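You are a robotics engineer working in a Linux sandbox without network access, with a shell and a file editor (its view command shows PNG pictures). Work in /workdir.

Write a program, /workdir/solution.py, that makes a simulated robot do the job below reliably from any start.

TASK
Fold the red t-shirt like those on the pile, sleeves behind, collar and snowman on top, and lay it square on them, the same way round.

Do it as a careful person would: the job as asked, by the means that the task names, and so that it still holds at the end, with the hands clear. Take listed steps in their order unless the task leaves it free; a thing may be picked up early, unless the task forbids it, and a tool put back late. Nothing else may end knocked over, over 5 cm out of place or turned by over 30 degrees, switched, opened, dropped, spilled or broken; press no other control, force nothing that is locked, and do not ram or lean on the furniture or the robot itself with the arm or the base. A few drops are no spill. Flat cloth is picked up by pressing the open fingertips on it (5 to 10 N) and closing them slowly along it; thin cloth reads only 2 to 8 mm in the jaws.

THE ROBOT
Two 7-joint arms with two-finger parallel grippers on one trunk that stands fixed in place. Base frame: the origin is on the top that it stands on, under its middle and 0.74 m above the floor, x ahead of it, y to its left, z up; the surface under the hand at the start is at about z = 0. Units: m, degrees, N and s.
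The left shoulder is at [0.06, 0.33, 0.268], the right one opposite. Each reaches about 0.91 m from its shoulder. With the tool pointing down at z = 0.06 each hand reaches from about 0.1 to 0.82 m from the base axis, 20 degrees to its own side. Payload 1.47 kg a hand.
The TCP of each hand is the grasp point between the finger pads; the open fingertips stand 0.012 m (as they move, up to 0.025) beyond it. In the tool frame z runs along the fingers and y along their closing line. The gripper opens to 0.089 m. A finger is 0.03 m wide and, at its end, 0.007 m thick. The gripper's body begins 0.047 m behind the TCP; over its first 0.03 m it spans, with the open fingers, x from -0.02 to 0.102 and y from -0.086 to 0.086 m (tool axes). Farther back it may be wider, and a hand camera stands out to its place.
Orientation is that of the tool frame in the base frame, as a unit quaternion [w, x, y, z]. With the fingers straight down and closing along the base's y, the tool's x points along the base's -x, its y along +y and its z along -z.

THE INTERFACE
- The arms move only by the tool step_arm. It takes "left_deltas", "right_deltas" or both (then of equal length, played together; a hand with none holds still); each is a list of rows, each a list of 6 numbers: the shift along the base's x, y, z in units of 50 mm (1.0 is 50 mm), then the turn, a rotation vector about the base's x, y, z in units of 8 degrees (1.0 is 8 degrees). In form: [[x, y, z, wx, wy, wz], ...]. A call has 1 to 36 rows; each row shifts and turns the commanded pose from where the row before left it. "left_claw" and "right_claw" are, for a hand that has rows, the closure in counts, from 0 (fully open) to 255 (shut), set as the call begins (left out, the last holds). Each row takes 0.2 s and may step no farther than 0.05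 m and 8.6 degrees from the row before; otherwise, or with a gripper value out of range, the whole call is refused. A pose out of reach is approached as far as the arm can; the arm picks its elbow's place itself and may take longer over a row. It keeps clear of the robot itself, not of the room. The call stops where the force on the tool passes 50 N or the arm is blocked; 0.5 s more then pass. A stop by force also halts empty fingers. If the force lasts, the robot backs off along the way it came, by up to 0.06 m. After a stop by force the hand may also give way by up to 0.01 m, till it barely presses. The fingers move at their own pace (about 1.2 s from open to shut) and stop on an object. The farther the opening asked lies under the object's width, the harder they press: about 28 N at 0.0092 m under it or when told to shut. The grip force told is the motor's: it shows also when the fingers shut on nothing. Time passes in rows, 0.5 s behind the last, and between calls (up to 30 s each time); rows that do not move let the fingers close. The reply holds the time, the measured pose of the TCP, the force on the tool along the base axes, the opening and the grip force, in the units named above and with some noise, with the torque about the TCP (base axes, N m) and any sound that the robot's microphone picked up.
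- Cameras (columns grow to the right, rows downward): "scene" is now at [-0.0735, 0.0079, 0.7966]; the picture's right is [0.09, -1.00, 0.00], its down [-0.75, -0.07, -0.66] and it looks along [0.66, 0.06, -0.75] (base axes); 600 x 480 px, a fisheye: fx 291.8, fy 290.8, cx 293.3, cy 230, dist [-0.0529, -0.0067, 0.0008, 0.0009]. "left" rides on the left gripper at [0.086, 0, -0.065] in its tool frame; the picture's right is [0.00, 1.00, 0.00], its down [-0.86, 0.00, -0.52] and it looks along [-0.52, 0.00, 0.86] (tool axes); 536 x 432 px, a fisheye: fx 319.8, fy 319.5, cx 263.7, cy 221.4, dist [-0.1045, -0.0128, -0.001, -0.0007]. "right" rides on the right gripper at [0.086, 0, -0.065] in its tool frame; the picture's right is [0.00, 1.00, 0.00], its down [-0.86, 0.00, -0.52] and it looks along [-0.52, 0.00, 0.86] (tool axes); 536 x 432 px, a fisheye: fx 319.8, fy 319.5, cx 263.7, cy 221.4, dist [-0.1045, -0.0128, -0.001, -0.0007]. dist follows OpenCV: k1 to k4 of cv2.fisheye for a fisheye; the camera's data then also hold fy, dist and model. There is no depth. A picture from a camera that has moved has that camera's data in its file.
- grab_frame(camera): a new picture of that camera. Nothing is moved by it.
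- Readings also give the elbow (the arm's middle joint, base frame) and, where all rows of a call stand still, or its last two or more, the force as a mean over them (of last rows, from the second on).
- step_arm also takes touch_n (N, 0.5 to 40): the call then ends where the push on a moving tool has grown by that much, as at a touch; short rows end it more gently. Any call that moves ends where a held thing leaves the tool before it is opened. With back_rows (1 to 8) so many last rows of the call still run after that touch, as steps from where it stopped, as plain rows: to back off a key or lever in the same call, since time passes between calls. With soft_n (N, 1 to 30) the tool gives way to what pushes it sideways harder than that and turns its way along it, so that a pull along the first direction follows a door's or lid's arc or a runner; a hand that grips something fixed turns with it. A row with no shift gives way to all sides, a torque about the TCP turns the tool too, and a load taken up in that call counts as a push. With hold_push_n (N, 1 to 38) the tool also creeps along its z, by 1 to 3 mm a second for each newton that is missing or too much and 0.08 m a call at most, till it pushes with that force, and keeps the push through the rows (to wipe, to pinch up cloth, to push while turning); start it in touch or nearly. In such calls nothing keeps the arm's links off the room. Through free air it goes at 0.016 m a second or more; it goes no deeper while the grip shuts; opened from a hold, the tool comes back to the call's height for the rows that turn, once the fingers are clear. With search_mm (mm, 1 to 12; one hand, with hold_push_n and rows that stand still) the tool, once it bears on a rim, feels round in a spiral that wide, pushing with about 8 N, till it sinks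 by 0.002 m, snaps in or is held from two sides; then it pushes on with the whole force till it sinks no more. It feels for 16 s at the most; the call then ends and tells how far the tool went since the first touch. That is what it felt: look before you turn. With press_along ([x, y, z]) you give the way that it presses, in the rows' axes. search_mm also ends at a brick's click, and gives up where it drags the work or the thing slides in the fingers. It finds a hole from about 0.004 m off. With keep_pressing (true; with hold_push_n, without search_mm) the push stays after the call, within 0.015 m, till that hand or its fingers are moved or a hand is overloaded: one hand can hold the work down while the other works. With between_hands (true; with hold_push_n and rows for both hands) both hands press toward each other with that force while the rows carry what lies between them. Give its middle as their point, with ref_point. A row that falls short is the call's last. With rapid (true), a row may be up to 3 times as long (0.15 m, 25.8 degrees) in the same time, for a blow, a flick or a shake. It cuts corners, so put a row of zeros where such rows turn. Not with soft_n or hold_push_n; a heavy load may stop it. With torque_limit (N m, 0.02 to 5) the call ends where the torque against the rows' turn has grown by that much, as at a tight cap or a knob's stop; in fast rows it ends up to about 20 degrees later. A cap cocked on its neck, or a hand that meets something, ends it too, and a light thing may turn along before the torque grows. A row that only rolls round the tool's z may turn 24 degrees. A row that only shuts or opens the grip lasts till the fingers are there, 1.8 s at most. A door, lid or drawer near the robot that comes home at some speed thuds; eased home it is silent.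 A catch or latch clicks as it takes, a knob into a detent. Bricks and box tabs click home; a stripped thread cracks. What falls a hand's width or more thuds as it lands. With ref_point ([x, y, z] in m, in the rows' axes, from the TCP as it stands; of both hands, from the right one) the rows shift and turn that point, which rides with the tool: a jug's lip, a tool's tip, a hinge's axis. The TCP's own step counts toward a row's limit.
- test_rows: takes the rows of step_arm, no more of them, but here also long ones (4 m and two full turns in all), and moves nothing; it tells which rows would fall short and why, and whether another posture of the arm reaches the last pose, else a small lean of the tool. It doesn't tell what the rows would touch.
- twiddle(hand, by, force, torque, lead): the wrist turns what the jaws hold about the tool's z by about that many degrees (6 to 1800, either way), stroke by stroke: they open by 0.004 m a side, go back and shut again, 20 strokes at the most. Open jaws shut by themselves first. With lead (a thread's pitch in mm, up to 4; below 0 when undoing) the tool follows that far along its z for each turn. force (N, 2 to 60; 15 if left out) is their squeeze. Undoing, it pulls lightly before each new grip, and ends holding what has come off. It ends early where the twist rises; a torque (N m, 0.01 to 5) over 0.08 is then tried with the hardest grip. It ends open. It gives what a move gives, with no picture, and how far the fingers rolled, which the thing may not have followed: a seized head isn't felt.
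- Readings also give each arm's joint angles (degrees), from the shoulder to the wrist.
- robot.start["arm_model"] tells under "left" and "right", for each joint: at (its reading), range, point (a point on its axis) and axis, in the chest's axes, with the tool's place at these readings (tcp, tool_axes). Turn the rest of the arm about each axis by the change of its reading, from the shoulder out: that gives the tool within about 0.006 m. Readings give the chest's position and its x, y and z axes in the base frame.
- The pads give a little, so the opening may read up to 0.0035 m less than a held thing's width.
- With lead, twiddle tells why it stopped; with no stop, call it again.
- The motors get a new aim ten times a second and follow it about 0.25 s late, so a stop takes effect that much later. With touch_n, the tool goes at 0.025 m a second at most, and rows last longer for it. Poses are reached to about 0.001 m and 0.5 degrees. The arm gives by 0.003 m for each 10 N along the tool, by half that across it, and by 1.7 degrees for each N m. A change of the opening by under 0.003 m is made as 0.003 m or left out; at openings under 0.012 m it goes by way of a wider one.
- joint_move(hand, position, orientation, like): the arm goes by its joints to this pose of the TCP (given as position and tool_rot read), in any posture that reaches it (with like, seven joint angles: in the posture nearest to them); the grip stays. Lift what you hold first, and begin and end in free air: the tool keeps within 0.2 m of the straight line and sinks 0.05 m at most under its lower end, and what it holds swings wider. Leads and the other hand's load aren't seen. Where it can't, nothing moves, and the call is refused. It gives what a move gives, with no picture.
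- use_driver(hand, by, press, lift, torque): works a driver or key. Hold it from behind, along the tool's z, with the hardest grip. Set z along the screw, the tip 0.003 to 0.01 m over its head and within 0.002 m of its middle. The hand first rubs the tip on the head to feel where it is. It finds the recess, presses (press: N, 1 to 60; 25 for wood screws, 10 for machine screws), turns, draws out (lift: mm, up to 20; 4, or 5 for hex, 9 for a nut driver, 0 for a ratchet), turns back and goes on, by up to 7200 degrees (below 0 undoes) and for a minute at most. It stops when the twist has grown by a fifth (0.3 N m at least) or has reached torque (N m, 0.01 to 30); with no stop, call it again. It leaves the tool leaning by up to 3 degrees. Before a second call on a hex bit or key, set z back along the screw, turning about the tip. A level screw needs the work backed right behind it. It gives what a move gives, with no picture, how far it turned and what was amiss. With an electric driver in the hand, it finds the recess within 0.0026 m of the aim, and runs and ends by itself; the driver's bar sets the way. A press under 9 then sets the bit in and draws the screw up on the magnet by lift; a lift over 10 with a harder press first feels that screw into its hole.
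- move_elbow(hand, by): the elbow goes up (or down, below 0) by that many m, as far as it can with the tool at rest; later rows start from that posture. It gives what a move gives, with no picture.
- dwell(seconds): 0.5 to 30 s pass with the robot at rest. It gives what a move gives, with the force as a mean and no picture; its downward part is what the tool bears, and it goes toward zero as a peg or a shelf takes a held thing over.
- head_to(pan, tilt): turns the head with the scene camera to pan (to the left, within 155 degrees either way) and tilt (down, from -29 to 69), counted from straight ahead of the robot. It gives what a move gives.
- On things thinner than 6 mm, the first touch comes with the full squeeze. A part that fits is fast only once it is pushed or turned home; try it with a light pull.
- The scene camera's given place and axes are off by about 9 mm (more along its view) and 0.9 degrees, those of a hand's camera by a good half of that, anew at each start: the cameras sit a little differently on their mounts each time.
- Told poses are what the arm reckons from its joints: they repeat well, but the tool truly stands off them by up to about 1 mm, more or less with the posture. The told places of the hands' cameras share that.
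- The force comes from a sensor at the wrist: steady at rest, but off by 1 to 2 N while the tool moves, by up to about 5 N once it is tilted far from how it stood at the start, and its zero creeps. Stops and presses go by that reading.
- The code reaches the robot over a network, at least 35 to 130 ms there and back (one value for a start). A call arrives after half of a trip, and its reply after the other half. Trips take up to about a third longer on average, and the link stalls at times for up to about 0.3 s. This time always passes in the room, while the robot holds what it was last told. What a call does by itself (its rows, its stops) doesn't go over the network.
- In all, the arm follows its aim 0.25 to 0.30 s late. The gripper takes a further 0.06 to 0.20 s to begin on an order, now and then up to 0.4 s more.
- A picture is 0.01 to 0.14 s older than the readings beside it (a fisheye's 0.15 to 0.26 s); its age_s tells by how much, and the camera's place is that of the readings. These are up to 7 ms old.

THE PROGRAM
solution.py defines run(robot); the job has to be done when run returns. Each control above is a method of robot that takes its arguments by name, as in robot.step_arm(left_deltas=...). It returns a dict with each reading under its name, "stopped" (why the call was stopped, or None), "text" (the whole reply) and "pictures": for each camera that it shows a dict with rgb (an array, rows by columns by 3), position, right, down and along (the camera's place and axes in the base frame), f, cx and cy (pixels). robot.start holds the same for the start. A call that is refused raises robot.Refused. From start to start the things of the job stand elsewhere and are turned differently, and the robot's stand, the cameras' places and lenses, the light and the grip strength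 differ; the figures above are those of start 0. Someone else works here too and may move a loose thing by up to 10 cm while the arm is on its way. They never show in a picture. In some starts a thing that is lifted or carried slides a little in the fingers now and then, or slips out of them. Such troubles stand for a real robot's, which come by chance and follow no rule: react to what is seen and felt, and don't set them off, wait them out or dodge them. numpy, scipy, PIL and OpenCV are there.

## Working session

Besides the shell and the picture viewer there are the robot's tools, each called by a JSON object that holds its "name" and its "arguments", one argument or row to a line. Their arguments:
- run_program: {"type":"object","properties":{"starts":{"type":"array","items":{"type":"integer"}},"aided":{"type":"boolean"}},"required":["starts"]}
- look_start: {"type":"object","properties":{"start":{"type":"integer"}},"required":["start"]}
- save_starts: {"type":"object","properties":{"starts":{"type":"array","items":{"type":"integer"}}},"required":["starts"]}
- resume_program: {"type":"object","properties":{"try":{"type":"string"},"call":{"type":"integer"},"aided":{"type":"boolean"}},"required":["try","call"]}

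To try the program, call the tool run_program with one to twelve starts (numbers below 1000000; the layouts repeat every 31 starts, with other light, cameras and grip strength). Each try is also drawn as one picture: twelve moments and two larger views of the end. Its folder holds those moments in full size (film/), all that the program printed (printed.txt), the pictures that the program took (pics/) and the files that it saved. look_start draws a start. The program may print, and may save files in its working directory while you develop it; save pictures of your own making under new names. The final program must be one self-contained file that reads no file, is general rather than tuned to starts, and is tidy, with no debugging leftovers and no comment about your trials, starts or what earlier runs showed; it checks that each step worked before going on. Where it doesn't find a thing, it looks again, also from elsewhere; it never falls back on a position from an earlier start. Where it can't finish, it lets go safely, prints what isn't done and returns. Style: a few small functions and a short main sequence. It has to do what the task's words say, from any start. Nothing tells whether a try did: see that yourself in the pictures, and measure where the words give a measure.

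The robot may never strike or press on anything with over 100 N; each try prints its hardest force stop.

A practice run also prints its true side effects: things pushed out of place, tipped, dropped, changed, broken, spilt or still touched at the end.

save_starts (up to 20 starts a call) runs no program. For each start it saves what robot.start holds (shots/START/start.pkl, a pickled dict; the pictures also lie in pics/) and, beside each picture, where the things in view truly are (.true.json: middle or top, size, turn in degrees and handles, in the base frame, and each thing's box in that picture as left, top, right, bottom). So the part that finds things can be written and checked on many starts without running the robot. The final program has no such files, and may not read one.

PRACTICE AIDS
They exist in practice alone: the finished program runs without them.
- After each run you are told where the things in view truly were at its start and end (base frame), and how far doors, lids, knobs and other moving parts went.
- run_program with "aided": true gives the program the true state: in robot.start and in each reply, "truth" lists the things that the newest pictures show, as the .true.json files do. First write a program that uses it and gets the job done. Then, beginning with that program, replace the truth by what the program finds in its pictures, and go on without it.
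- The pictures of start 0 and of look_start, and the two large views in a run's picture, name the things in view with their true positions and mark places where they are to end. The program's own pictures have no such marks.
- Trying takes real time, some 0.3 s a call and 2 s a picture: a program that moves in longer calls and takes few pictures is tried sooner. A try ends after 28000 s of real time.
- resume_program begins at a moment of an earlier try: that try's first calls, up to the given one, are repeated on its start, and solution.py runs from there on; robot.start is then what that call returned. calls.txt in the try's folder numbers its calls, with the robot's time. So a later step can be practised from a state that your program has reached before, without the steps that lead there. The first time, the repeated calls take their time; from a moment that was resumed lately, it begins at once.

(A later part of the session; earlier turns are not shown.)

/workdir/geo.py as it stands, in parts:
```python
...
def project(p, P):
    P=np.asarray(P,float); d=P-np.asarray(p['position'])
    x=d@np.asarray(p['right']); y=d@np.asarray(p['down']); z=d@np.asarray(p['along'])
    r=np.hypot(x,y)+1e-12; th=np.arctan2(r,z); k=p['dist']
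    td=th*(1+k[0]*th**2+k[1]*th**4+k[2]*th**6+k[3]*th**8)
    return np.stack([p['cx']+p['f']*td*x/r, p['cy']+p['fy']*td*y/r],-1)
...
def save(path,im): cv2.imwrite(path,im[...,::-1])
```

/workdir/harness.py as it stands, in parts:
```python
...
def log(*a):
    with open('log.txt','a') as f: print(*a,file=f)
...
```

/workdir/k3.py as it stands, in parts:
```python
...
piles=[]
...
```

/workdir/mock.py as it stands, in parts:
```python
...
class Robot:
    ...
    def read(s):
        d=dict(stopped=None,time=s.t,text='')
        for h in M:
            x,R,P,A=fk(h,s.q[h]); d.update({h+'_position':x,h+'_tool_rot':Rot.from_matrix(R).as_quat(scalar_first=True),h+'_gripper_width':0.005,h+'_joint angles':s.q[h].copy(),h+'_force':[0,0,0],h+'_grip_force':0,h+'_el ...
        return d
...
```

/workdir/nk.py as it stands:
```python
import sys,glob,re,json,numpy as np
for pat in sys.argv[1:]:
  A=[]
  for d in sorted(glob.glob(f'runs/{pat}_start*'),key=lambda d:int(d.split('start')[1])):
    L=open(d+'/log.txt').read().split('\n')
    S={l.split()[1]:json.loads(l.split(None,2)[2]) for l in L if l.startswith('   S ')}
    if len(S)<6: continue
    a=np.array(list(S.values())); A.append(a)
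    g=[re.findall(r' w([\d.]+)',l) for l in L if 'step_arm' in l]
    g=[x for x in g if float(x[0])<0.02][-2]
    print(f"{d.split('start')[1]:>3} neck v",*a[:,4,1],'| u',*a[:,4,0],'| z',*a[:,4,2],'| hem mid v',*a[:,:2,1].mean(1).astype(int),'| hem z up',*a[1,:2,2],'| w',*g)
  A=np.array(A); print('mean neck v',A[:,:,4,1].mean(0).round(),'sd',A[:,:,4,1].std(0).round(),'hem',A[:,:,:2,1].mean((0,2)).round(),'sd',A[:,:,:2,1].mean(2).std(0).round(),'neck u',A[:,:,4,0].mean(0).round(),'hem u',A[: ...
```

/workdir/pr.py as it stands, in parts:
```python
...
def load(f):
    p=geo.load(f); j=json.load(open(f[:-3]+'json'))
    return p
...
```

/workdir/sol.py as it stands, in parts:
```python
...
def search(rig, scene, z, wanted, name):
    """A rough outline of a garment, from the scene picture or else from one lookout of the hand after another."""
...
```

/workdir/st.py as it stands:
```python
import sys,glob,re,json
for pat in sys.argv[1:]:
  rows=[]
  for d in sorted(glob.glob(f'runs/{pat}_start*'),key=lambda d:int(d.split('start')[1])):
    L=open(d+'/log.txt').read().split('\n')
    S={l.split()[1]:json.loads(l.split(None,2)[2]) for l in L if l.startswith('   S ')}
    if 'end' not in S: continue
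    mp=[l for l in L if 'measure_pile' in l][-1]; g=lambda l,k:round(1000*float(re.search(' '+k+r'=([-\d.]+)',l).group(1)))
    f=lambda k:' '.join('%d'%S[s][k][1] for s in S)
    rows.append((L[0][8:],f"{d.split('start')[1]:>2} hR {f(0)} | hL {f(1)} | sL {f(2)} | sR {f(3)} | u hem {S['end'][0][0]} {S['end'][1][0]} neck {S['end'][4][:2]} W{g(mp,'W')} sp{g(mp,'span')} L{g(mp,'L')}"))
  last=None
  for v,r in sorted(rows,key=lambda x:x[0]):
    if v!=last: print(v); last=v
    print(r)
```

{"name": "run_program", "arguments": {
  "starts": [96,102,106,108,109,116,117,119,32,33,29,20],
  "aided": true
}}

```text
start 96: the program ran to its end; ended at 130 s after 82 calls; force stops 0; side effects: none; picture: runs/056_start96/film.png
truly, at the start (base frame, m): red t-shirt middle [0.255, -0.03, 0.002], its own corners (two of the hem, then the upper outer ends) [[0.473, -0.163, 0.002], [0.446, 0.137, 0.003], [0.134, 0.19, 0.003], [0.174, -0.269, 0.003]], the middle of its top edge [0.076, -0.046, 0.002], 100% lying open; folded red t-shirt middle [0.285, 0.364, 0.051], turned 90.0 degrees; folded red t-shirt middle [0.285, 0.37, 0.03], turned 91.0 degrees; yarn peg middle [0.253, -0.52, 0.065], turned 90.0 degrees; folded red t-shirt middle [0.28, 0.364, 0.01], turned 88.0 degrees
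truly, at the end (base frame, m): red t-shirt middle [0.296, 0.361, 0.074], its own corners (two of the hem, then the upper outer ends) [[0.212, 0.346, 0.07], [0.203, 0.384, 0.071], [0.259, 0.337, 0.071], [0.236, 0.399, 0.075]], the middle of its top edge [0.198, 0.342, 0.078], 27% lying open; folded red t-shirt middle [0.285, 0.364, 0.051], turned 90.0 degrees; yarn peg middle [0.253, -0.52, 0.065], turned 90.0 degrees; folded red t-shirt middle [0.285, 0.37, 0.03], turned 91.0 degrees; yarn peg middle [0.197, -0.52, 0.065], turned 90.0 degrees; folded red t-shirt middle [0.28, 0.364, 0.01], turned 88.0 degrees; yarn peg middle [0.253, -0.575, 0.065], turned 90.0 degrees; yarn peg middle [0.197, -0.575, 0.065], turned 90.0 degrees; peg block middle [0.225, -0.59, 0.015], turned 90.0 degrees; swift arm middle [0.37, -0.63, 0.008], turned 90.0 degrees
Done: the shirt lies folded on the pile.

start 102: the program ran to its end; ended at 131 s after 82 calls; force stops 0; side effects: none; picture: runs/056_start102/film.png
truly, at the start (base frame, m): red t-shirt middle [0.255, -0.03, 0.002], its own corners (two of the hem, then the upper outer ends) [[0.473, -0.163, 0.002], [0.446, 0.137, 0.003], [0.134, 0.19, 0.003], [0.174, -0.269, 0.003]], the middle of its top edge [0.076, -0.046, 0.002], 100% lying open; folded red t-shirt middle [0.318, 0.307, 0.051], turned 115.0 degrees; yarn peg middle [0.253, -0.52, 0.065], turned 90.0 degrees; folded red t-shirt middle [0.317, 0.313, 0.03], turned 116.0 degrees; folded red t-shirt middle [0.314, 0.304, 0.01], turned 113.0 degrees; yarn peg middle [0.253, -0.575, 0.065], turned 90.0 degrees; swift arm middle [0.37, -0.63, 0.008], turned 90.0 degrees
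truly, at the end (base frame, m): red t-shirt middle [0.327, 0.315, 0.072], its own corners (two of the hem, then the upper outer ends) [[0.252, 0.243, 0.07], [0.23, 0.284, 0.072], [0.325, 0.265, 0.07], [0.272, 0.355, 0.075]], the middle of its top edge [0.24, 0.277, 0.073], 27% lying open; folded red t-shirt middle [0.318, 0.307, 0.051], turned 115.0 degrees; yarn peg middle [0.253, -0.52, 0.065], turned 90.0 degrees; folded red t-shirt middle [0.317, 0.313, 0.03], turned 116.0 degrees; yarn peg middle [0.197, -0.52, 0.065], turned 90.0 degrees; folded red t-shirt middle [0.314, 0.304, 0.01], turned 113.0 degrees; yarn peg middle [0.253, -0.575, 0.065], turned 90.0 degrees; yarn peg middle [0.197, -0.575, 0.065], turned 90.0 degrees; peg block middle [0.225, -0.59, 0.015], turned 90.0 degrees; swift arm middle [0.37, -0.63, 0.008], turned 90.0 degrees
Done: the shirt lies folded on the pile.

start 106: the program ran to its end; ended at 135 s after 82 calls; force stops 0; side effects: none; picture: runs/056_start106/film.png
truly, at the start (base frame, m): red t-shirt middle [0.255, -0.03, 0.002], its own corners (two of the hem, then the upper outer ends) [[0.473, -0.163, 0.002], [0.446, 0.137, 0.003], [0.134, 0.19, 0.003], [0.174, -0.269, 0.003]], the middle of its top edge [0.076, -0.046, 0.002], 100% lying open; folded red t-shirt middle [0.322, 0.348, 0.051], turned 96.0 degrees; folded red t-shirt middle [0.322, 0.351, 0.03], turned 97.0 degrees; folded red t-shirt middle [0.317, 0.345, 0.01], turned 94.0 degrees; yarn peg middle [0.253, -0.52, 0.065], turned 90.0 degrees; yarn peg middle [0.197, -0.52, 0.065], turned 90.0 degrees; yarn peg middle [0.253, -0.575, 0.065], turned 90.0 degrees
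truly, at the end (base frame, m): red t-shirt middle [0.335, 0.349, 0.074], its own corners (two of the hem, then the upper outer ends) [[0.251, 0.313, 0.07], [0.246, 0.388, 0.071], [0.286, 0.335, 0.071], [0.274, 0.364, 0.077]], the middle of its top edge [0.239, 0.325, 0.068], 28% lying open; folded red t-shirt middle [0.322, 0.348, 0.051], turned 96.0 degrees; yarn peg middle [0.253, -0.52, 0.065], turned 90.0 degrees; folded red t-shirt middle [0.322, 0.351, 0.03], turned 97.0 degrees; yarn peg middle [0.197, -0.52, 0.065], turned 90.0 degrees; folded red t-shirt middle [0.317, 0.345, 0.01], turned 94.0 degrees; yarn peg middle [0.253, -0.575, 0.065], turned 90.0 degrees; yarn peg middle [0.197, -0.575, 0.065], turned 90.0 degrees; peg block middle [0.225, -0.59, 0.015], turned 90.0 degrees; swift arm middle [0.37, -0.63, 0.008], turned 90.0 degrees
Done: the shirt lies folded on the pile.

start 108: the program ran to its end; ended at 138 s after 82 calls; force stops 0; side effects: none; picture: runs/056_start108/film.png
truly, at the start (base frame, m): red t-shirt middle [0.255, -0.03, 0.002], its own corners (two of the hem, then the upper outer ends) [[0.473, -0.163, 0.002], [0.446, 0.137, 0.003], [0.134, 0.19, 0.003], [0.174, -0.269, 0.003]], the middle of its top edge [0.076, -0.046, 0.002], 100% lying open; folded red t-shirt middle [0.285, 0.386, 0.051], turned 98.0 degrees; yarn peg middle [0.253, -0.52, 0.065], turned 90.0 degrees; folded red t-shirt middle [0.285, 0.39, 0.03], turned 99.0 degrees; folded red t-shirt middle [0.28, 0.383, 0.01], turned 97.0 degrees; yarn peg middle [0.197, -0.52, 0.065], turned 90.0 degrees; yarn peg middle [0.253, -0.575, 0.065], turned 90.0 degrees
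truly, at the end (base frame, m): red t-shirt middle [0.297, 0.392, 0.076], its own corners (two of the hem, then the upper outer ends) [[0.209, 0.354, 0.07], [0.216, 0.399, 0.069], [0.25, 0.363, 0.071], [0.269, 0.441, 0.085]], the middle of its top edge [0.202, 0.377, 0.076], 26% lying open; folded red t-shirt middle [0.285, 0.386, 0.051], turned 98.0 degrees; yarn peg middle [0.253, -0.52, 0.065], turned 90.0 degrees; folded red t-shirt middle [0.285, 0.39, 0.03], turned 100.0 degrees; yarn peg middle [0.197, -0.52, 0.065], turned 90.0 degrees; folded red t-shirt middle [0.28, 0.383, 0.01], turned 97.0 degrees; yarn peg middle [0.253, -0.575, 0.065], turned 90.0 degrees; yarn peg middle [0.197, -0.575, 0.065], turned 90.0 degrees; peg block middle [0.225, -0.59, 0.015], turned 90.0 degrees; swift arm middle [0.37, -0.63, 0.008], turned 90.0 degrees
Done: the shirt lies folded on the pile.

start 109: the program ran to its end; ended at 133 s after 82 calls; force stops 0; side effects: none; picture: runs/056_start109/film.png
truly, at the start (base frame, m): red t-shirt middle [0.255, -0.03, 0.002], its own corners (two of the hem, then the upper outer ends) [[0.473, -0.163, 0.002], [0.446, 0.137, 0.003], [0.134, 0.19, 0.003], [0.174, -0.269, 0.003]], the middle of its top edge [0.076, -0.046, 0.002], 100% lying open; yarn peg middle [0.253, -0.52, 0.065], turned 90.0 degrees; folded red t-shirt middle [0.276, 0.336, 0.051], turned 121.0 degrees; yarn peg middle [0.197, -0.52, 0.065], turned 90.0 degrees; folded red t-shirt middle [0.275, 0.346, 0.03], turned 122.0 degrees; yarn peg middle [0.253, -0.575, 0.065], turned 90.0 degrees; folded red t-shirt middle [0.274, 0.337, 0.01], turned 120.0 degrees; yarn peg middle [0.197, -0.575, 0.065], turned 90.0 degrees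; swift arm middle [0.37, -0.63, 0.008], turned 90.0 degrees; peg block middle [0.225, -0.59, 0.015], turned 90.0 degrees
truly, at the end (base frame, m): red t-shirt middle [0.288, 0.34, 0.074], its own corners (two of the hem, then the upper outer ends) [[0.235, 0.254, 0.075], [0.186, 0.313, 0.073], [0.306, 0.288, 0.075], [0.235, 0.355, 0.075]], the middle of its top edge [0.218, 0.279, 0.073], 26% lying open; folded red t-shirt middle [0.276, 0.336, 0.051], turned 121.0 degrees; yarn peg middle [0.253, -0.52, 0.065], turned 90.0 degrees; folded red t-shirt middle [0.275, 0.346, 0.03], turned 122.0 degrees; yarn peg middle [0.197, -0.52, 0.065], turned 90.0 degrees; folded red t-shirt middle [0.274, 0.337, 0.01], turned 120.0 degrees; yarn peg middle [0.253, -0.575, 0.065], turned 90.0 degrees; yarn peg middle [0.197, -0.575, 0.065], turned 90.0 degrees; peg block middle [0.225, -0.59, 0.015], turned 90.0 degrees; swift arm middle [0.37, -0.63, 0.008], turned 90.0 degrees
Done: the shirt lies folded on the pile.

start 116: the program ran to its end; ended at 131 s after 82 calls; force stops 0; side effects: none; picture: runs/056_start116/film.png
truly, at the start (base frame, m): red t-shirt middle [0.255, -0.03, 0.002], its own corners (two of the hem, then the upper outer ends) [[0.473, -0.163, 0.002], [0.446, 0.137, 0.003], [0.134, 0.19, 0.003], [0.174, -0.269, 0.003]], the middle of its top edge [0.076, -0.046, 0.002], 100% lying open; folded red t-shirt middle [0.357, 0.366, 0.051], turned 97.0 degrees; folded red t-shirt middle [0.357, 0.37, 0.03], turned 98.0 degrees; yarn peg middle [0.253, -0.52, 0.065], turned 90.0 degrees; folded red t-shirt middle [0.352, 0.363, 0.01], turned 96.0 degrees; yarn peg middle [0.197, -0.52, 0.065], turned 90.0 degrees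; yarn peg middle [0.253, -0.575, 0.065], turned 90.0 degrees
truly, at the end (base frame, m): red t-shirt middle [0.367, 0.365, 0.074], its own corners (two of the hem, then the upper outer ends) [[0.279, 0.332, 0.069], [0.259, 0.411, 0.07], [0.352, 0.319, 0.07], [0.323, 0.413, 0.077]], the middle of its top edge [0.275, 0.332, 0.072], 26% lying open; folded red t-shirt middle [0.357, 0.366, 0.051], turned 97.0 degrees; yarn peg middle [0.253, -0.52, 0.065], turned 90.0 degrees; folded red t-shirt middle [0.357, 0.37, 0.03], turned 98.0 degrees; yarn peg middle [0.197, -0.52, 0.065], turned 90.0 degrees; folded red t-shirt middle [0.352, 0.363, 0.01], turned 96.0 degrees; yarn peg middle [0.253, -0.575, 0.065], turned 90.0 degrees; yarn peg middle [0.197, -0.575, 0.065], turned 90.0 degrees; peg block middle [0.225, -0.59, 0.015], turned 90.0 degrees; swift arm middle [0.37, -0.63, 0.008], turned 90.0 degrees
Done: the shirt lies folded on the pile.

start 117: the program ran to its end; ended at 134 s after 82 calls; force stops 0; side effects: none; picture: runs/056_start117/film.png
truly, at the start (base frame, m): red t-shirt middle [0.255, -0.03, 0.002], its own corners (two of the hem, then the upper outer ends) [[0.473, -0.163, 0.002], [0.446, 0.137, 0.003], [0.134, 0.19, 0.003], [0.174, -0.269, 0.003]], the middle of its top edge [0.076, -0.046, 0.002], 100% lying open; folded red t-shirt middle [0.272, 0.386, 0.051], turned 115.0 degrees; folded red t-shirt middle [0.272, 0.392, 0.03], turned 116.0 degrees; folded red t-shirt middle [0.269, 0.383, 0.01], turned 114.0 degrees; yarn peg middle [0.253, -0.52, 0.065], turned 90.0 degrees; yarn peg middle [0.197, -0.52, 0.065], turned 90.0 degrees
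truly, at the end (base frame, m): red t-shirt middle [0.283, 0.395, 0.074], its own corners (two of the hem, then the upper outer ends) [[0.216, 0.323, 0.077], [0.187, 0.37, 0.07], [0.244, 0.36, 0.065], [0.236, 0.433, 0.075]], the middle of its top edge [0.199, 0.347, 0.072], 27% lying open; folded red t-shirt middle [0.273, 0.386, 0.051], turned 115.0 degrees; yarn peg middle [0.253, -0.52, 0.065], turned 90.0 degrees; folded red t-shirt middle [0.272, 0.392, 0.03], turned 116.0 degrees; yarn peg middle [0.197, -0.52, 0.065], turned 90.0 degrees; folded red t-shirt middle [0.269, 0.383, 0.01], turned 114.0 degrees; yarn peg middle [0.253, -0.575, 0.065], turned 90.0 degrees; yarn peg middle [0.197, -0.575, 0.065], turned 90.0 degrees; peg block middle [0.225, -0.59, 0.015], turned 90.0 degrees; swift arm middle [0.37, -0.63, 0.008], turned 90.0 degrees
Done: the shirt lies folded on the pile.

start 119: the program ran to its end; ended at 125 s after 82 calls; force stops 0; side effects: none; picture: runs/056_start119/film.png
truly, at the start (base frame, m): red t-shirt middle [0.255, -0.03, 0.002], its own corners (two of the hem, then the upper outer ends) [[0.473, -0.163, 0.002], [0.446, 0.137, 0.003], [0.134, 0.19, 0.003], [0.174, -0.269, 0.003]], the middle of its top edge [0.076, -0.046, 0.002], 100% lying open; yarn peg middle [0.253, -0.52, 0.065], turned 90.0 degrees; folded red t-shirt middle [0.286, 0.363, 0.051], turned 62.0 degrees; yarn peg middle [0.253, -0.575, 0.065], turned 90.0 degrees; yarn peg middle [0.197, -0.52, 0.065], turned 90.0 degrees; folded red t-shirt middle [0.295, 0.369, 0.03], turned 63.0 degrees; folded red t-shirt middle [0.287, 0.365, 0.01], turned 60.0 degrees; swift arm middle [0.37, -0.63, 0.008], turned 90.0 degrees;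 yarn peg middle [0.197, -0.575, 0.065], turned 90.0 degrees
truly, at the end (base frame, m): red t-shirt middle [0.293, 0.358, 0.074], its own corners (two of the hem, then the upper outer ends) [[0.193, 0.371, 0.075], [0.222, 0.421, 0.07], [0.251, 0.364, 0.076], [0.243, 0.399, 0.072]], the middle of its top edge [0.21, 0.398, 0.075], 27% lying open; folded red t-shirt middle [0.286, 0.362, 0.051], turned 62.0 degrees; yarn peg middle [0.253, -0.52, 0.065], turned 90.0 degrees; folded red t-shirt middle [0.295, 0.369, 0.03], turned 63.0 degrees; yarn peg middle [0.197, -0.52, 0.065], turned 90.0 degrees; folded red t-shirt middle [0.288, 0.365, 0.01], turned 61.0 degrees; yarn peg middle [0.253, -0.575, 0.065], turned 90.0 degrees; yarn peg middle [0.197, -0.575, 0.065], turned 90.0 degrees; peg block middle [0.225, -0.59, 0.015], turned 90.0 degrees; swift arm middle [0.37, -0.63, 0.008], turned 90.0 degrees
Done: the shirt lies folded on the pile.

start 32: the program ran to its end; ended at 131 s after 82 calls; force stops 0; side effects: none; picture: runs/056_start32/film.png
truly, at the start (base frame, m): red t-shirt middle [0.255, 0.02, 0.002], its own corners (two of the hem, then the upper outer ends) [[0.473, -0.113, 0.002], [0.446, 0.187, 0.003], [0.134, 0.24, 0.003], [0.174, -0.219, 0.003]], the middle of its top edge [0.076, 0.004, 0.002], 100% lying open; folded red t-shirt middle [0.25, 0.424, 0.051], turned 70.0 degrees; folded red t-shirt middle [0.256, 0.431, 0.03], turned 71.0 degrees; folded red t-shirt middle [0.25, 0.427, 0.01], turned 68.0 degrees; yarn peg middle [0.253, -0.47, 0.065], turned 90.0 degrees; yarn peg middle [0.197, -0.47, 0.065], turned 90.0 degrees
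truly, at the end (base frame, m): red t-shirt middle [0.262, 0.419, 0.074], its own corners (two of the hem, then the upper outer ends) [[0.17, 0.427, 0.072], [0.174, 0.471, 0.07], [0.229, 0.375, 0.071], [0.245, 0.483, 0.077]], the middle of its top edge [0.168, 0.445, 0.072], 26% lying open; yarn peg middle [0.253, -0.47, 0.065], turned 90.0 degrees; folded red t-shirt middle [0.25, 0.424, 0.051], turned 70.0 degrees; yarn peg middle [0.197, -0.47, 0.065], turned 90.0 degrees; yarn peg middle [0.253, -0.525, 0.065], turned 90.0 degrees; folded red t-shirt middle [0.256, 0.431, 0.03], turned 71.0 degrees; yarn peg middle [0.197, -0.525, 0.065], turned 90.0 degrees; folded red t-shirt middle [0.25, 0.427, 0.01], turned 68.0 degrees; peg block middle [0.225, -0.54, 0.015], turned 90.0 degrees; swift arm middle [0.37, -0.58, 0.008], turned 90.0 degrees
Done: the shirt lies folded on the pile.

start 33: the program ran to its end; ended at 129 s after 82 calls; force stops 0; side effects: none; picture: runs/056_start33/film.png
truly, at the start (base frame, m): red t-shirt middle [0.255, -0.03, 0.002], its own corners (two of the hem, then the upper outer ends) [[0.473, -0.163, 0.002], [0.446, 0.137, 0.003], [0.134, 0.19, 0.003], [0.174, -0.269, 0.003]], the middle of its top edge [0.076, -0.046, 0.002], 100% lying open; folded red t-shirt middle [0.281, 0.327, 0.051], turned 79.0 degrees; folded red t-shirt middle [0.284, 0.334, 0.03], turned 80.0 degrees; yarn peg middle [0.253, -0.52, 0.065], turned 90.0 degrees; folded red t-shirt middle [0.278, 0.329, 0.01], turned 78.0 degrees; yarn peg middle [0.253, -0.575, 0.065], turned 90.0 degrees; yarn peg middle [0.197, -0.52, 0.065], turned 90.0 degrees; swift arm middle [0.37, -0.63, 0.008], turned 90.0 degrees; yarn peg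 middle [0.197, -0.575, 0.065], turned 90.0 degrees
truly, at the end (base frame, m): red t-shirt middle [0.293, 0.327, 0.075], its own corners (two of the hem, then the upper outer ends) [[0.207, 0.331, 0.073], [0.212, 0.351, 0.074], [0.247, 0.303, 0.07], [0.261, 0.392, 0.075]], the middle of its top edge [0.196, 0.337, 0.07], 26% lying open; folded red t-shirt middle [0.281, 0.327, 0.051], turned 79.0 degrees; yarn peg middle [0.253, -0.52, 0.065], turned 90.0 degrees; folded red t-shirt middle [0.284, 0.334, 0.03], turned 80.0 degrees; yarn peg middle [0.197, -0.52, 0.065], turned 90.0 degrees; folded red t-shirt middle [0.278, 0.329, 0.01], turned 78.0 degrees; yarn peg middle [0.253, -0.575, 0.065], turned 90.0 degrees; yarn peg middle [0.197, -0.575, 0.065], turned 90.0 degrees; peg block middle [0.225, -0.59, 0.015], turned 90.0 degrees; swift arm middle [0.37, -0.63, 0.008], turned 90.0 degrees
Done: the shirt lies folded on the pile.

start 29: the program ran to its end; ended at 135 s after 82 calls; force stops 0; side effects: none; picture: runs/056_start29/film.png
truly, at the start (base frame, m): red t-shirt middle [0.255, -0.03, 0.002], its own corners (two of the hem, then the upper outer ends) [[0.473, -0.163, 0.002], [0.446, 0.137, 0.003], [0.134, 0.19, 0.003], [0.174, -0.269, 0.003]], the middle of its top edge [0.076, -0.046, 0.002], 100% lying open; yarn peg middle [0.253, -0.52, 0.065], turned 90.0 degrees; folded red t-shirt middle [0.327, 0.375, 0.051], turned 99.0 degrees; folded red t-shirt middle [0.327, 0.379, 0.03], turned 101.0 degrees; yarn peg middle [0.197, -0.52, 0.065], turned 90.0 degrees; folded red t-shirt middle [0.323, 0.372, 0.01], turned 98.0 degrees; yarn peg middle [0.253, -0.575, 0.065], turned 90.0 degrees; yarn peg middle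 [0.197, -0.575, 0.065], turned 90.0 degrees; swift arm middle [0.37, -0.63, 0.008], turned 90.0 degrees
truly, at the end (base frame, m): red t-shirt middle [0.338, 0.38, 0.073], its own corners (two of the hem, then the upper outer ends) [[0.252, 0.335, 0.07], [0.229, 0.397, 0.071], [0.316, 0.328, 0.07], [0.292, 0.428, 0.077]], the middle of its top edge [0.243, 0.372, 0.07], 26% lying open; folded red t-shirt middle [0.327, 0.375, 0.051], turned 99.0 degrees; yarn peg middle [0.253, -0.52, 0.065], turned 90.0 degrees; folded red t-shirt middle [0.327, 0.379, 0.03], turned 101.0 degrees; yarn peg middle [0.197, -0.52, 0.065], turned 90.0 degrees; folded red t-shirt middle [0.323, 0.372, 0.01], turned 98.0 degrees; yarn peg middle [0.253, -0.575, 0.065], turned 90.0 degrees; yarn peg middle [0.197, -0.575, 0.065], turned 90.0 degrees; peg block middle [0.225, -0.59, 0.015], turned 90.0 degrees; swift arm middle [0.37, -0.63, 0.008], turned 90.0 degrees
Done: the shirt lies folded on the pile.

start 20: the program ran to its end; ended at 132 s after 82 calls; force stops 0; side effects: none; picture: runs/056_start20/film.png
truly, at the start (base frame, m): red t-shirt middle [0.255, -0.03, 0.002], its own corners (two of the hem, then the upper outer ends) [[0.473, -0.163, 0.002], [0.446, 0.137, 0.003], [0.134, 0.19, 0.003], [0.174, -0.269, 0.003]], the middle of its top edge [0.076, -0.046, 0.002], 100% lying open; folded red t-shirt middle [0.28, 0.35, 0.051], turned 112.0 degrees; folded red t-shirt middle [0.279, 0.354, 0.03], turned 113.0 degrees; folded red t-shirt middle [0.276, 0.345, 0.01], turned 110.0 degrees; yarn peg middle [0.253, -0.52, 0.065], turned 90.0 degrees; yarn peg middle [0.197, -0.52, 0.065], turned 90.0 degrees; yarn peg middle [0.253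, -0.575, 0.065], turned 90.0 degrees
truly, at the end (base frame, m): red t-shirt middle [0.292, 0.356, 0.075], its own corners (two of the hem, then the upper outer ends) [[0.22, 0.311, 0.07], [0.199, 0.331, 0.072], [0.29, 0.3, 0.073], [0.236, 0.401, 0.075]], the middle of its top edge [0.202, 0.315, 0.075], 25% lying open; folded red t-shirt middle [0.28, 0.35, 0.051], turned 112.0 degrees; yarn peg middle [0.253, -0.52, 0.065], turned 90.0 degrees; folded red t-shirt middle [0.279, 0.354, 0.03], turned 113.0 degrees; yarn peg middle [0.197, -0.52, 0.065], turned 90.0 degrees; folded red t-shirt middle [0.276, 0.345, 0.01], turned 110.0 degrees; yarn peg middle [0.253, -0.575, 0.065], turned 90.0 degrees; yarn peg middle [0.197, -0.575, 0.065], turned 90.0 degrees; peg block middle [0.225, -0.59, 0.015], turned 90.0 degrees; swift arm middle [0.37, -0.63, 0.008], turned 90.0 degrees
Done: the shirt lies folded on the pile.
```

```bash
cd /workdir && python3 uv.py 056 && python3 pr.py 056; python3 st.py 056 | cut -d'|' -f3-; python3 nk.py 056 | tail -1
```

```text
056_20  L 79 78 80 79 77 R 75 73 79 83 83 | u -105 91 m 9 -5 fill 0.91 | strip L 90 86 71 R 61 68 78
056_29  L 80 81 87 90 92 R 70 70 74 83 87 | u -92 97 m 20 5 fill 0.84 | strip L 87 83 71 R 63 71 80
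056_32  L 91 89 91 90 90 R 76 76 82 86 92 | u -103 101 m 22 0 fill 0.86 | strip L 95 91 74 R 64 72 80
056_33  L 94 95 97 97 98 R 63 63 62 65 64 | u -99 102 m 17 6 fill 0.91 | strip L 94 90 74 R 60 68 78
056_96  L 85 84 86 85 85 R 76 82 94 101 104 | u -104 101 m 20 -13 fill 0.86 | strip L 92 91 81 R 61 69 76
056_102 L 85 84 90 91 91 R 70 70 75 85 91 | u -93 102 m 24 6 fill 0.85 | strip L 86 85 74 R 64 71 73
056_106 L 82 83 90 94 92 R 80 84 93 94 94 | u -95 106 m 20 -13 fill 0.87 | strip L 93 96 88 R 71 71 71
056_108 L 88 88 91 93 92 R 76 73 76 77 79 | u -103 103 m 19 6 fill 0.91 | strip L 89 86 76 R 77 77 83
056_109 L 82 80 80 80 79 R 77 79 91 98 101 | u -108 95 m 17 -3 fill 0.85 | strip L 89 85 73 R 77 75 79
056_116 L 80 79 81 80 78 R 86 88 94 97 97 | u -101 96 m 21 -17 fill 0.88 | strip L 94 94 83 R 61 69 71
056_117 L 87 85 88 86 87 R 70 68 72 77 80 | u -95 103 m 21 3 fill 0.89 | strip L 80 82 71 R 74 75 77
056_119 L 81 81 84 83 83 R 82 86 100 104 101 | u -103 101 m 17 -5 fill 0.86 | strip L 89 89 81 R 76 79 84
   mean L [85. 84. 87. 87. 87.] R [75. 76. 83. 87. 89.] flare sd [4.6 7.8]
{'FLARE': 0.009, 'GRIPS': (0.038, -0.055), 'PINCH_TILTS': (-11, 21), 'CARRY_TILTS': (-18, 34), 'SHIFT': 0.0}
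 sL -63 -48 -43 -53 -54 -54 | sR 63 66 63 57 60 60 | u hem -70 -82 neck [-85, -6] W155 sp165 L194
 sL -62 -35 -31 -44 -45 -47 | sR 62 69 67 56 57 55 | u hem -83 -94 neck [-85, 9] W155 sp184 L194
 sL -63 -50 -43 -56 -57 -58 | sR 61 58 56 45 49 49 | u hem -76 -86 neck [-84, -12] W162 sp180 L197
 sL -63 -18 -16 -33 -34 -34 | sR 63 70 68 55 54 56 | u hem -74 -73 neck [-86, -10] W155 sp160 L196
 sL -51 -20 -17 -26 -27 -28 | sR 59 60 51 38 36 34 | u hem -73 -82 neck [-87, -23] W160 sp187 L199
 sL -61 -40 -33 -44 -45 -45 | sR 59 65 66 57 59 59 | u hem -87 -89 neck [-83, 3] W157 sp186 L198
 sL -50 -6 2 -11 -12 -14 | sR 56 28 31 17 17 16 | u hem -76 -74 neck [-87, -19] W161 sp187 L197
 sL -66 -3 -5 -17 -16 -19 | sR 40 51 55 44 48 55 | u hem -81 -67 neck [-84, 2] W154 sp164 L196
 sL -64 -51 -44 -57 -59 -59 | sR 55 48 49 36 36 35 | u hem -78 -88 neck [-79, -20] W154 sp175 L193
 sL -52 -42 -36 -46 -48 -49 | sR 60 62 59 49 49 48 | u hem -81 -91 neck [-85, -26] W165 sp178 L194
 sL -65 -11 -3 -15 -12 -12 | sR 62 67 68 55 57 57 | u hem -78 -84 neck [-83, -5] W154 sp168 L198
 sL -54 -1 -8 -16 -15 -18 | sR 53 45 19 13 12 9 | u hem -86 -84 neck [-84, -7] W158 sp183 L194
mean neck v [ -2.   3.   2.  -9.  -9. -10.] sd [ 5. 11. 10. 11. 11. 11.] hem [ 2. 10.  8.  2. -0. -2.] sd [4. 7. 6. 7. 7. 7.] neck u [-184.  -21.  -38.  -99.  -93.  -84.] hem u [193.  16.  -2. -97. -88. -81.]
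```

View /workdir/tmp/e.png

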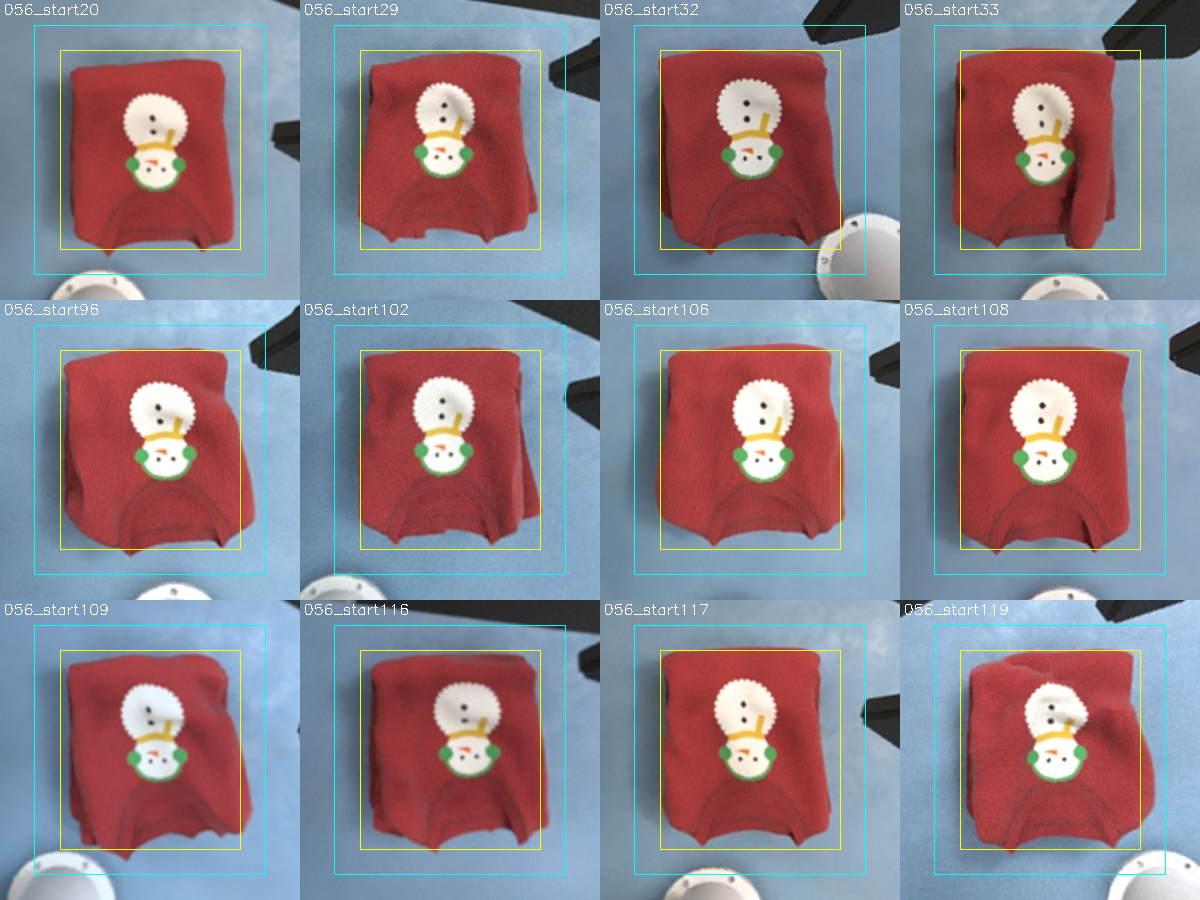

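```bash
cd /workdir && cat > ps.py <<'EOF'
import sys,glob,re,json,numpy as np
for pat in sys.argv[1:]:
  for d in sorted(glob.glob(f'runs/{pat}_start*'),key=lambda d:int(d.split('start')[1])):
    L=open(d+'/log.txt').read().split('\n')
    g=lambda l,k:float(re.search(' '+k+r'=([-\d.]+)',l).group(1))
    c=lambda l:np.array(json.loads(re.search(r'c=(\[.*?\])',l).group(1)))
    mp=[l for l in L if 'measure_pile' in l]
    ne=[l for l in L if 'nearest' in l]
    sh=[l for l in ne if g(l,'span')>0.4][-1]; stp=[l for l in ne if g(l,'span')<0.3 and g(l,'L')>0.3][-1]
    S={l.split()[1]:np.array(json.loads(l.split(None,2)[2])) for l in L if l.startswith('   S ')}
    st=[l for l in L if 'step_arm' in l]
    pin=[i for i,l in enumerate(st) if float(re.findall(r' w([\d.]+)',l)[0])<0.02 and float(re.findall(r' w([\d.]+)',st[i-1])[0])>0.02]
    z=lambda l:[round(1000*json.loads(x)[2]) for x in re.findall(r'\| [lr] (\[.*?\])',l)]
    w=lambda l:[round(1000*float(x),1) for x in re.findall(r' w([\d.]+)',l)]
    gf=lambda l:[round(float(x)) for x in re.findall(r' g([\d.]+)',l)]
    fz=lambda l:[round(float(x)) for x in re.findall(r' Fz([-\d.]+)',l)]
    print(d.split('start')[1].rjust(3),'pspan %d'%(1000*g(mp[0],'span')),'shirt',(1000*c(sh)).round().astype(int),'y%.1f'%g(sh,'yaw'),'| z',z(st[pin[0]]),'w',w(st[pin[0]+1]),'| strip W%d y%.1f'%(1000*g(stp,'W'),g(stp,'yaw')),'neck',S['strip'][4,1],'| z',z(st[pin[1]-1]),z(st[pin[1]]),'F',fz(st[pin[1]]),'g',gf(st[pin[1]+1])[0],'| end',S['end'][4,1],S['end'][3,1])
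EOF
python3 ps.py 055 056
```

```text
 20 pspan 173 shirt [261 -29] y5.4 | z [27, 30] w [4.1, 4.1] | strip W155 y4.0 neck -1 | z [19, 21] [31, 33] F [7, 9] g 20 | end -9 54
 29 pspan 175 shirt [262 -31] y5.1 | z [27, 30] w [3.9, 3.9] | strip W147 y3.3 neck 0 | z [18, 20] [31, 32] F [8, 8] g 26 | end -7 54
 32 pspan 174 shirt [262  21] y5.4 | z [27, 30] w [3.1, 4.1] | strip W157 y3.9 neck -5 | z [18, 20] [31, 32] F [8, 7] g 22 | end -5 45
 33 pspan 174 shirt [261 -28] y5.0 | z [28, 30] w [3.5, 4.7] | strip W155 y3.2 neck -3 | z [18, 20] [32, 32] F [7, 6] g 22 | end -19 51
 96 pspan 173 shirt [261 -31] y5.1 | z [27, 29] w [3.9, 3.7] | strip W153 y1.8 neck 0 | z [18, 20] [31, 32] F [7, 6] g 24 | end -30 19
102 pspan 173 shirt [261 -30] y5.4 | z [27, 30] w [4.8, 3.9] | strip W155 y3.2 neck -4 | z [18, 20] [31, 32] F [7, 8] g 28 | end 0 54
106 pspan 173 shirt [265 -27] y4.3 | z [27, 29] w [3.6, 4.0] | strip W159 y1.8 neck -10 | z [18, 19] [31, 32] F [7, 6] g 27 | end -2 48
108 pspan 174 shirt [260 -30] y4.7 | z [27, 30] w [4.4, 3.6] | strip W165 y1.3 neck -7 | z [18, 23] [31, 33] F [7, 7] g 26 | end 3 54
109 pspan 172 shirt [261 -31] y5.1 | z [27, 30] w [3.6, 4.0] | strip W158 y2.0 neck -3 | z [18, 20] [31, 32] F [7, 7] g 27 | end 1 62
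116 pspan 174 shirt [261 -28] y4.7 | z [27, 29] w [3.7, 5.6] | strip W164 y1.7 neck -10 | z [18, 20] [31, 32] F [6, 8] g 22 | end -20 50
117 pspan 174 shirt [261 -31] y4.9 | z [27, 30] w [3.9, 3.9] | strip W156 y2.7 neck -3 | z [18, 21] [31, 33] F [6, 6] g 27 | end -14 47
119 pspan 175 shirt [262 -31] y4.9 | z [27, 30] w [4.3, 4.1] | strip W166 y1.3 neck -6 | z [18, 20] [31, 33] F [6, 6] g 23 | end -12 37
 20 pspan 174 shirt [261 -30] y5.5 | z [27, 30] w [4.1, 4.1] | strip W156 y3.3 neck 0 | z [18, 20] [31, 32] F [7, 9] g 22 | end -6 60
 29 pspan 175 shirt [262 -31] y5.1 | z [27, 30] w [3.9, 3.9] | strip W154 y3.0 neck 5 | z [18, 20] [31, 32] F [6, 6] g 28 | end 9 55
 32 pspan 174 shirt [262  21] y5.4 | z [27, 30] w [4.1, 4.1] | strip W159 y3.2 neck 0 | z [18, 20] [31, 32] F [7, 5] g 23 | end -12 49
 33 pspan 173 shirt [262 -28] y5.0 | z [28, 30] w [4.0, 4.0] | strip W157 y3.3 neck -5 | z [18, 20] [32, 32] F [6, 6] g 26 | end -10 56
 96 pspan 173 shirt [261 -31] y5.1 | z [27, 29] w [3.9, 3.9] | strip W154 y2.2 neck 0 | z [18, 19] [31, 32] F [7, 6] g 22 | end -23 34
102 pspan 173 shirt [261 -30] y5.4 | z [27, 30] w [3.9, 4.5] | strip W152 y2.2 neck -1 | z [18, 20] [31, 32] F [7, 7] g 25 | end 3 59
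106 pspan 175 shirt [265 -28] y4.4 | z [27, 30] w [3.6, 4.8] | strip W166 y0.5 neck -13 | z [18, 20] [31, 32] F [8, 6] g 28 | end -19 16
108 pspan 174 shirt [260 -30] y4.7 | z [27, 30] w [4.4, 3.6] | strip W159 y1.6 neck -7 | z [18, 24] [31, 32] F [8, 7] g 28 | end 2 55
109 pspan 172 shirt [261 -31] y5.1 | z [27, 30] w [4.0, 4.8] | strip W161 y1.2 neck 2 | z [18, 19] [31, 31] F [7, 9] g 24 | end -20 35
116 pspan 173 shirt [261 -28] y4.7 | z [27, 29] w [4.1, 4.1] | strip W157 y2.1 neck -6 | z [18, 19] [31, 32] F [8, 9] g 22 | end -26 48
117 pspan 174 shirt [262 -31] y4.9 | z [27, 30] w [3.9, 5.1] | strip W158 y0.8 neck -2 | z [18, 19] [31, 31] F [7, 6] g 21 | end -5 57
119 pspan 175 shirt [262 -31] y4.9 | z [27, 30] w [4.1, 3.6] | strip W163 y1.4 neck -1 | z [18, 20] [31, 33] F [6, 8] g 25 | end -7 9
```

```bash
cd /workdir && python3 - <<'EOF'
import glob,numpy as np,cv2,geo
from k3 import piles
ims=[];R_=0.00075
for n in (20,33,116):
    d=f'runs/056_start{n}'; c,al=piles[n%31]; c=np.array(c); R=np.array([[np.cos(np.radians(al)),-np.sin(np.radians(al))],[np.sin(np.radians(al)),np.cos(np.radians(al))]])
    fs=sorted(glob.glob(d+'/pics/*left.png'))[4:6]
    p=min((geo.load(f) for f in fs),key=lambda p:np.linalg.norm(np.array(p['position'][:2])-c))
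    s=np.arange(0.15,-0.15,-R_); U,V=np.meshgrid(s,s,indexing='ij')
    uv=geo.project(p,np.dstack([np.stack([U,V],-1)@R.T+c,np.full_like(U,0.058)])).astype(np.float32)
    im=cv2.remap(p['rgb'],uv[...,0],uv[...,1],cv2.INTER_CUBIC)
    px=lambda u,v:(int((0.15-v)/R_),int((0.15-u)/R_))
    cv2.rectangle(im,px(.0995,.09),px(-.0995,-.09),(255,255,0),1); ims.append(im)
geo.save('tmp/e.png',np.hstack(ims))
EOF
```

```text
(no output)
```

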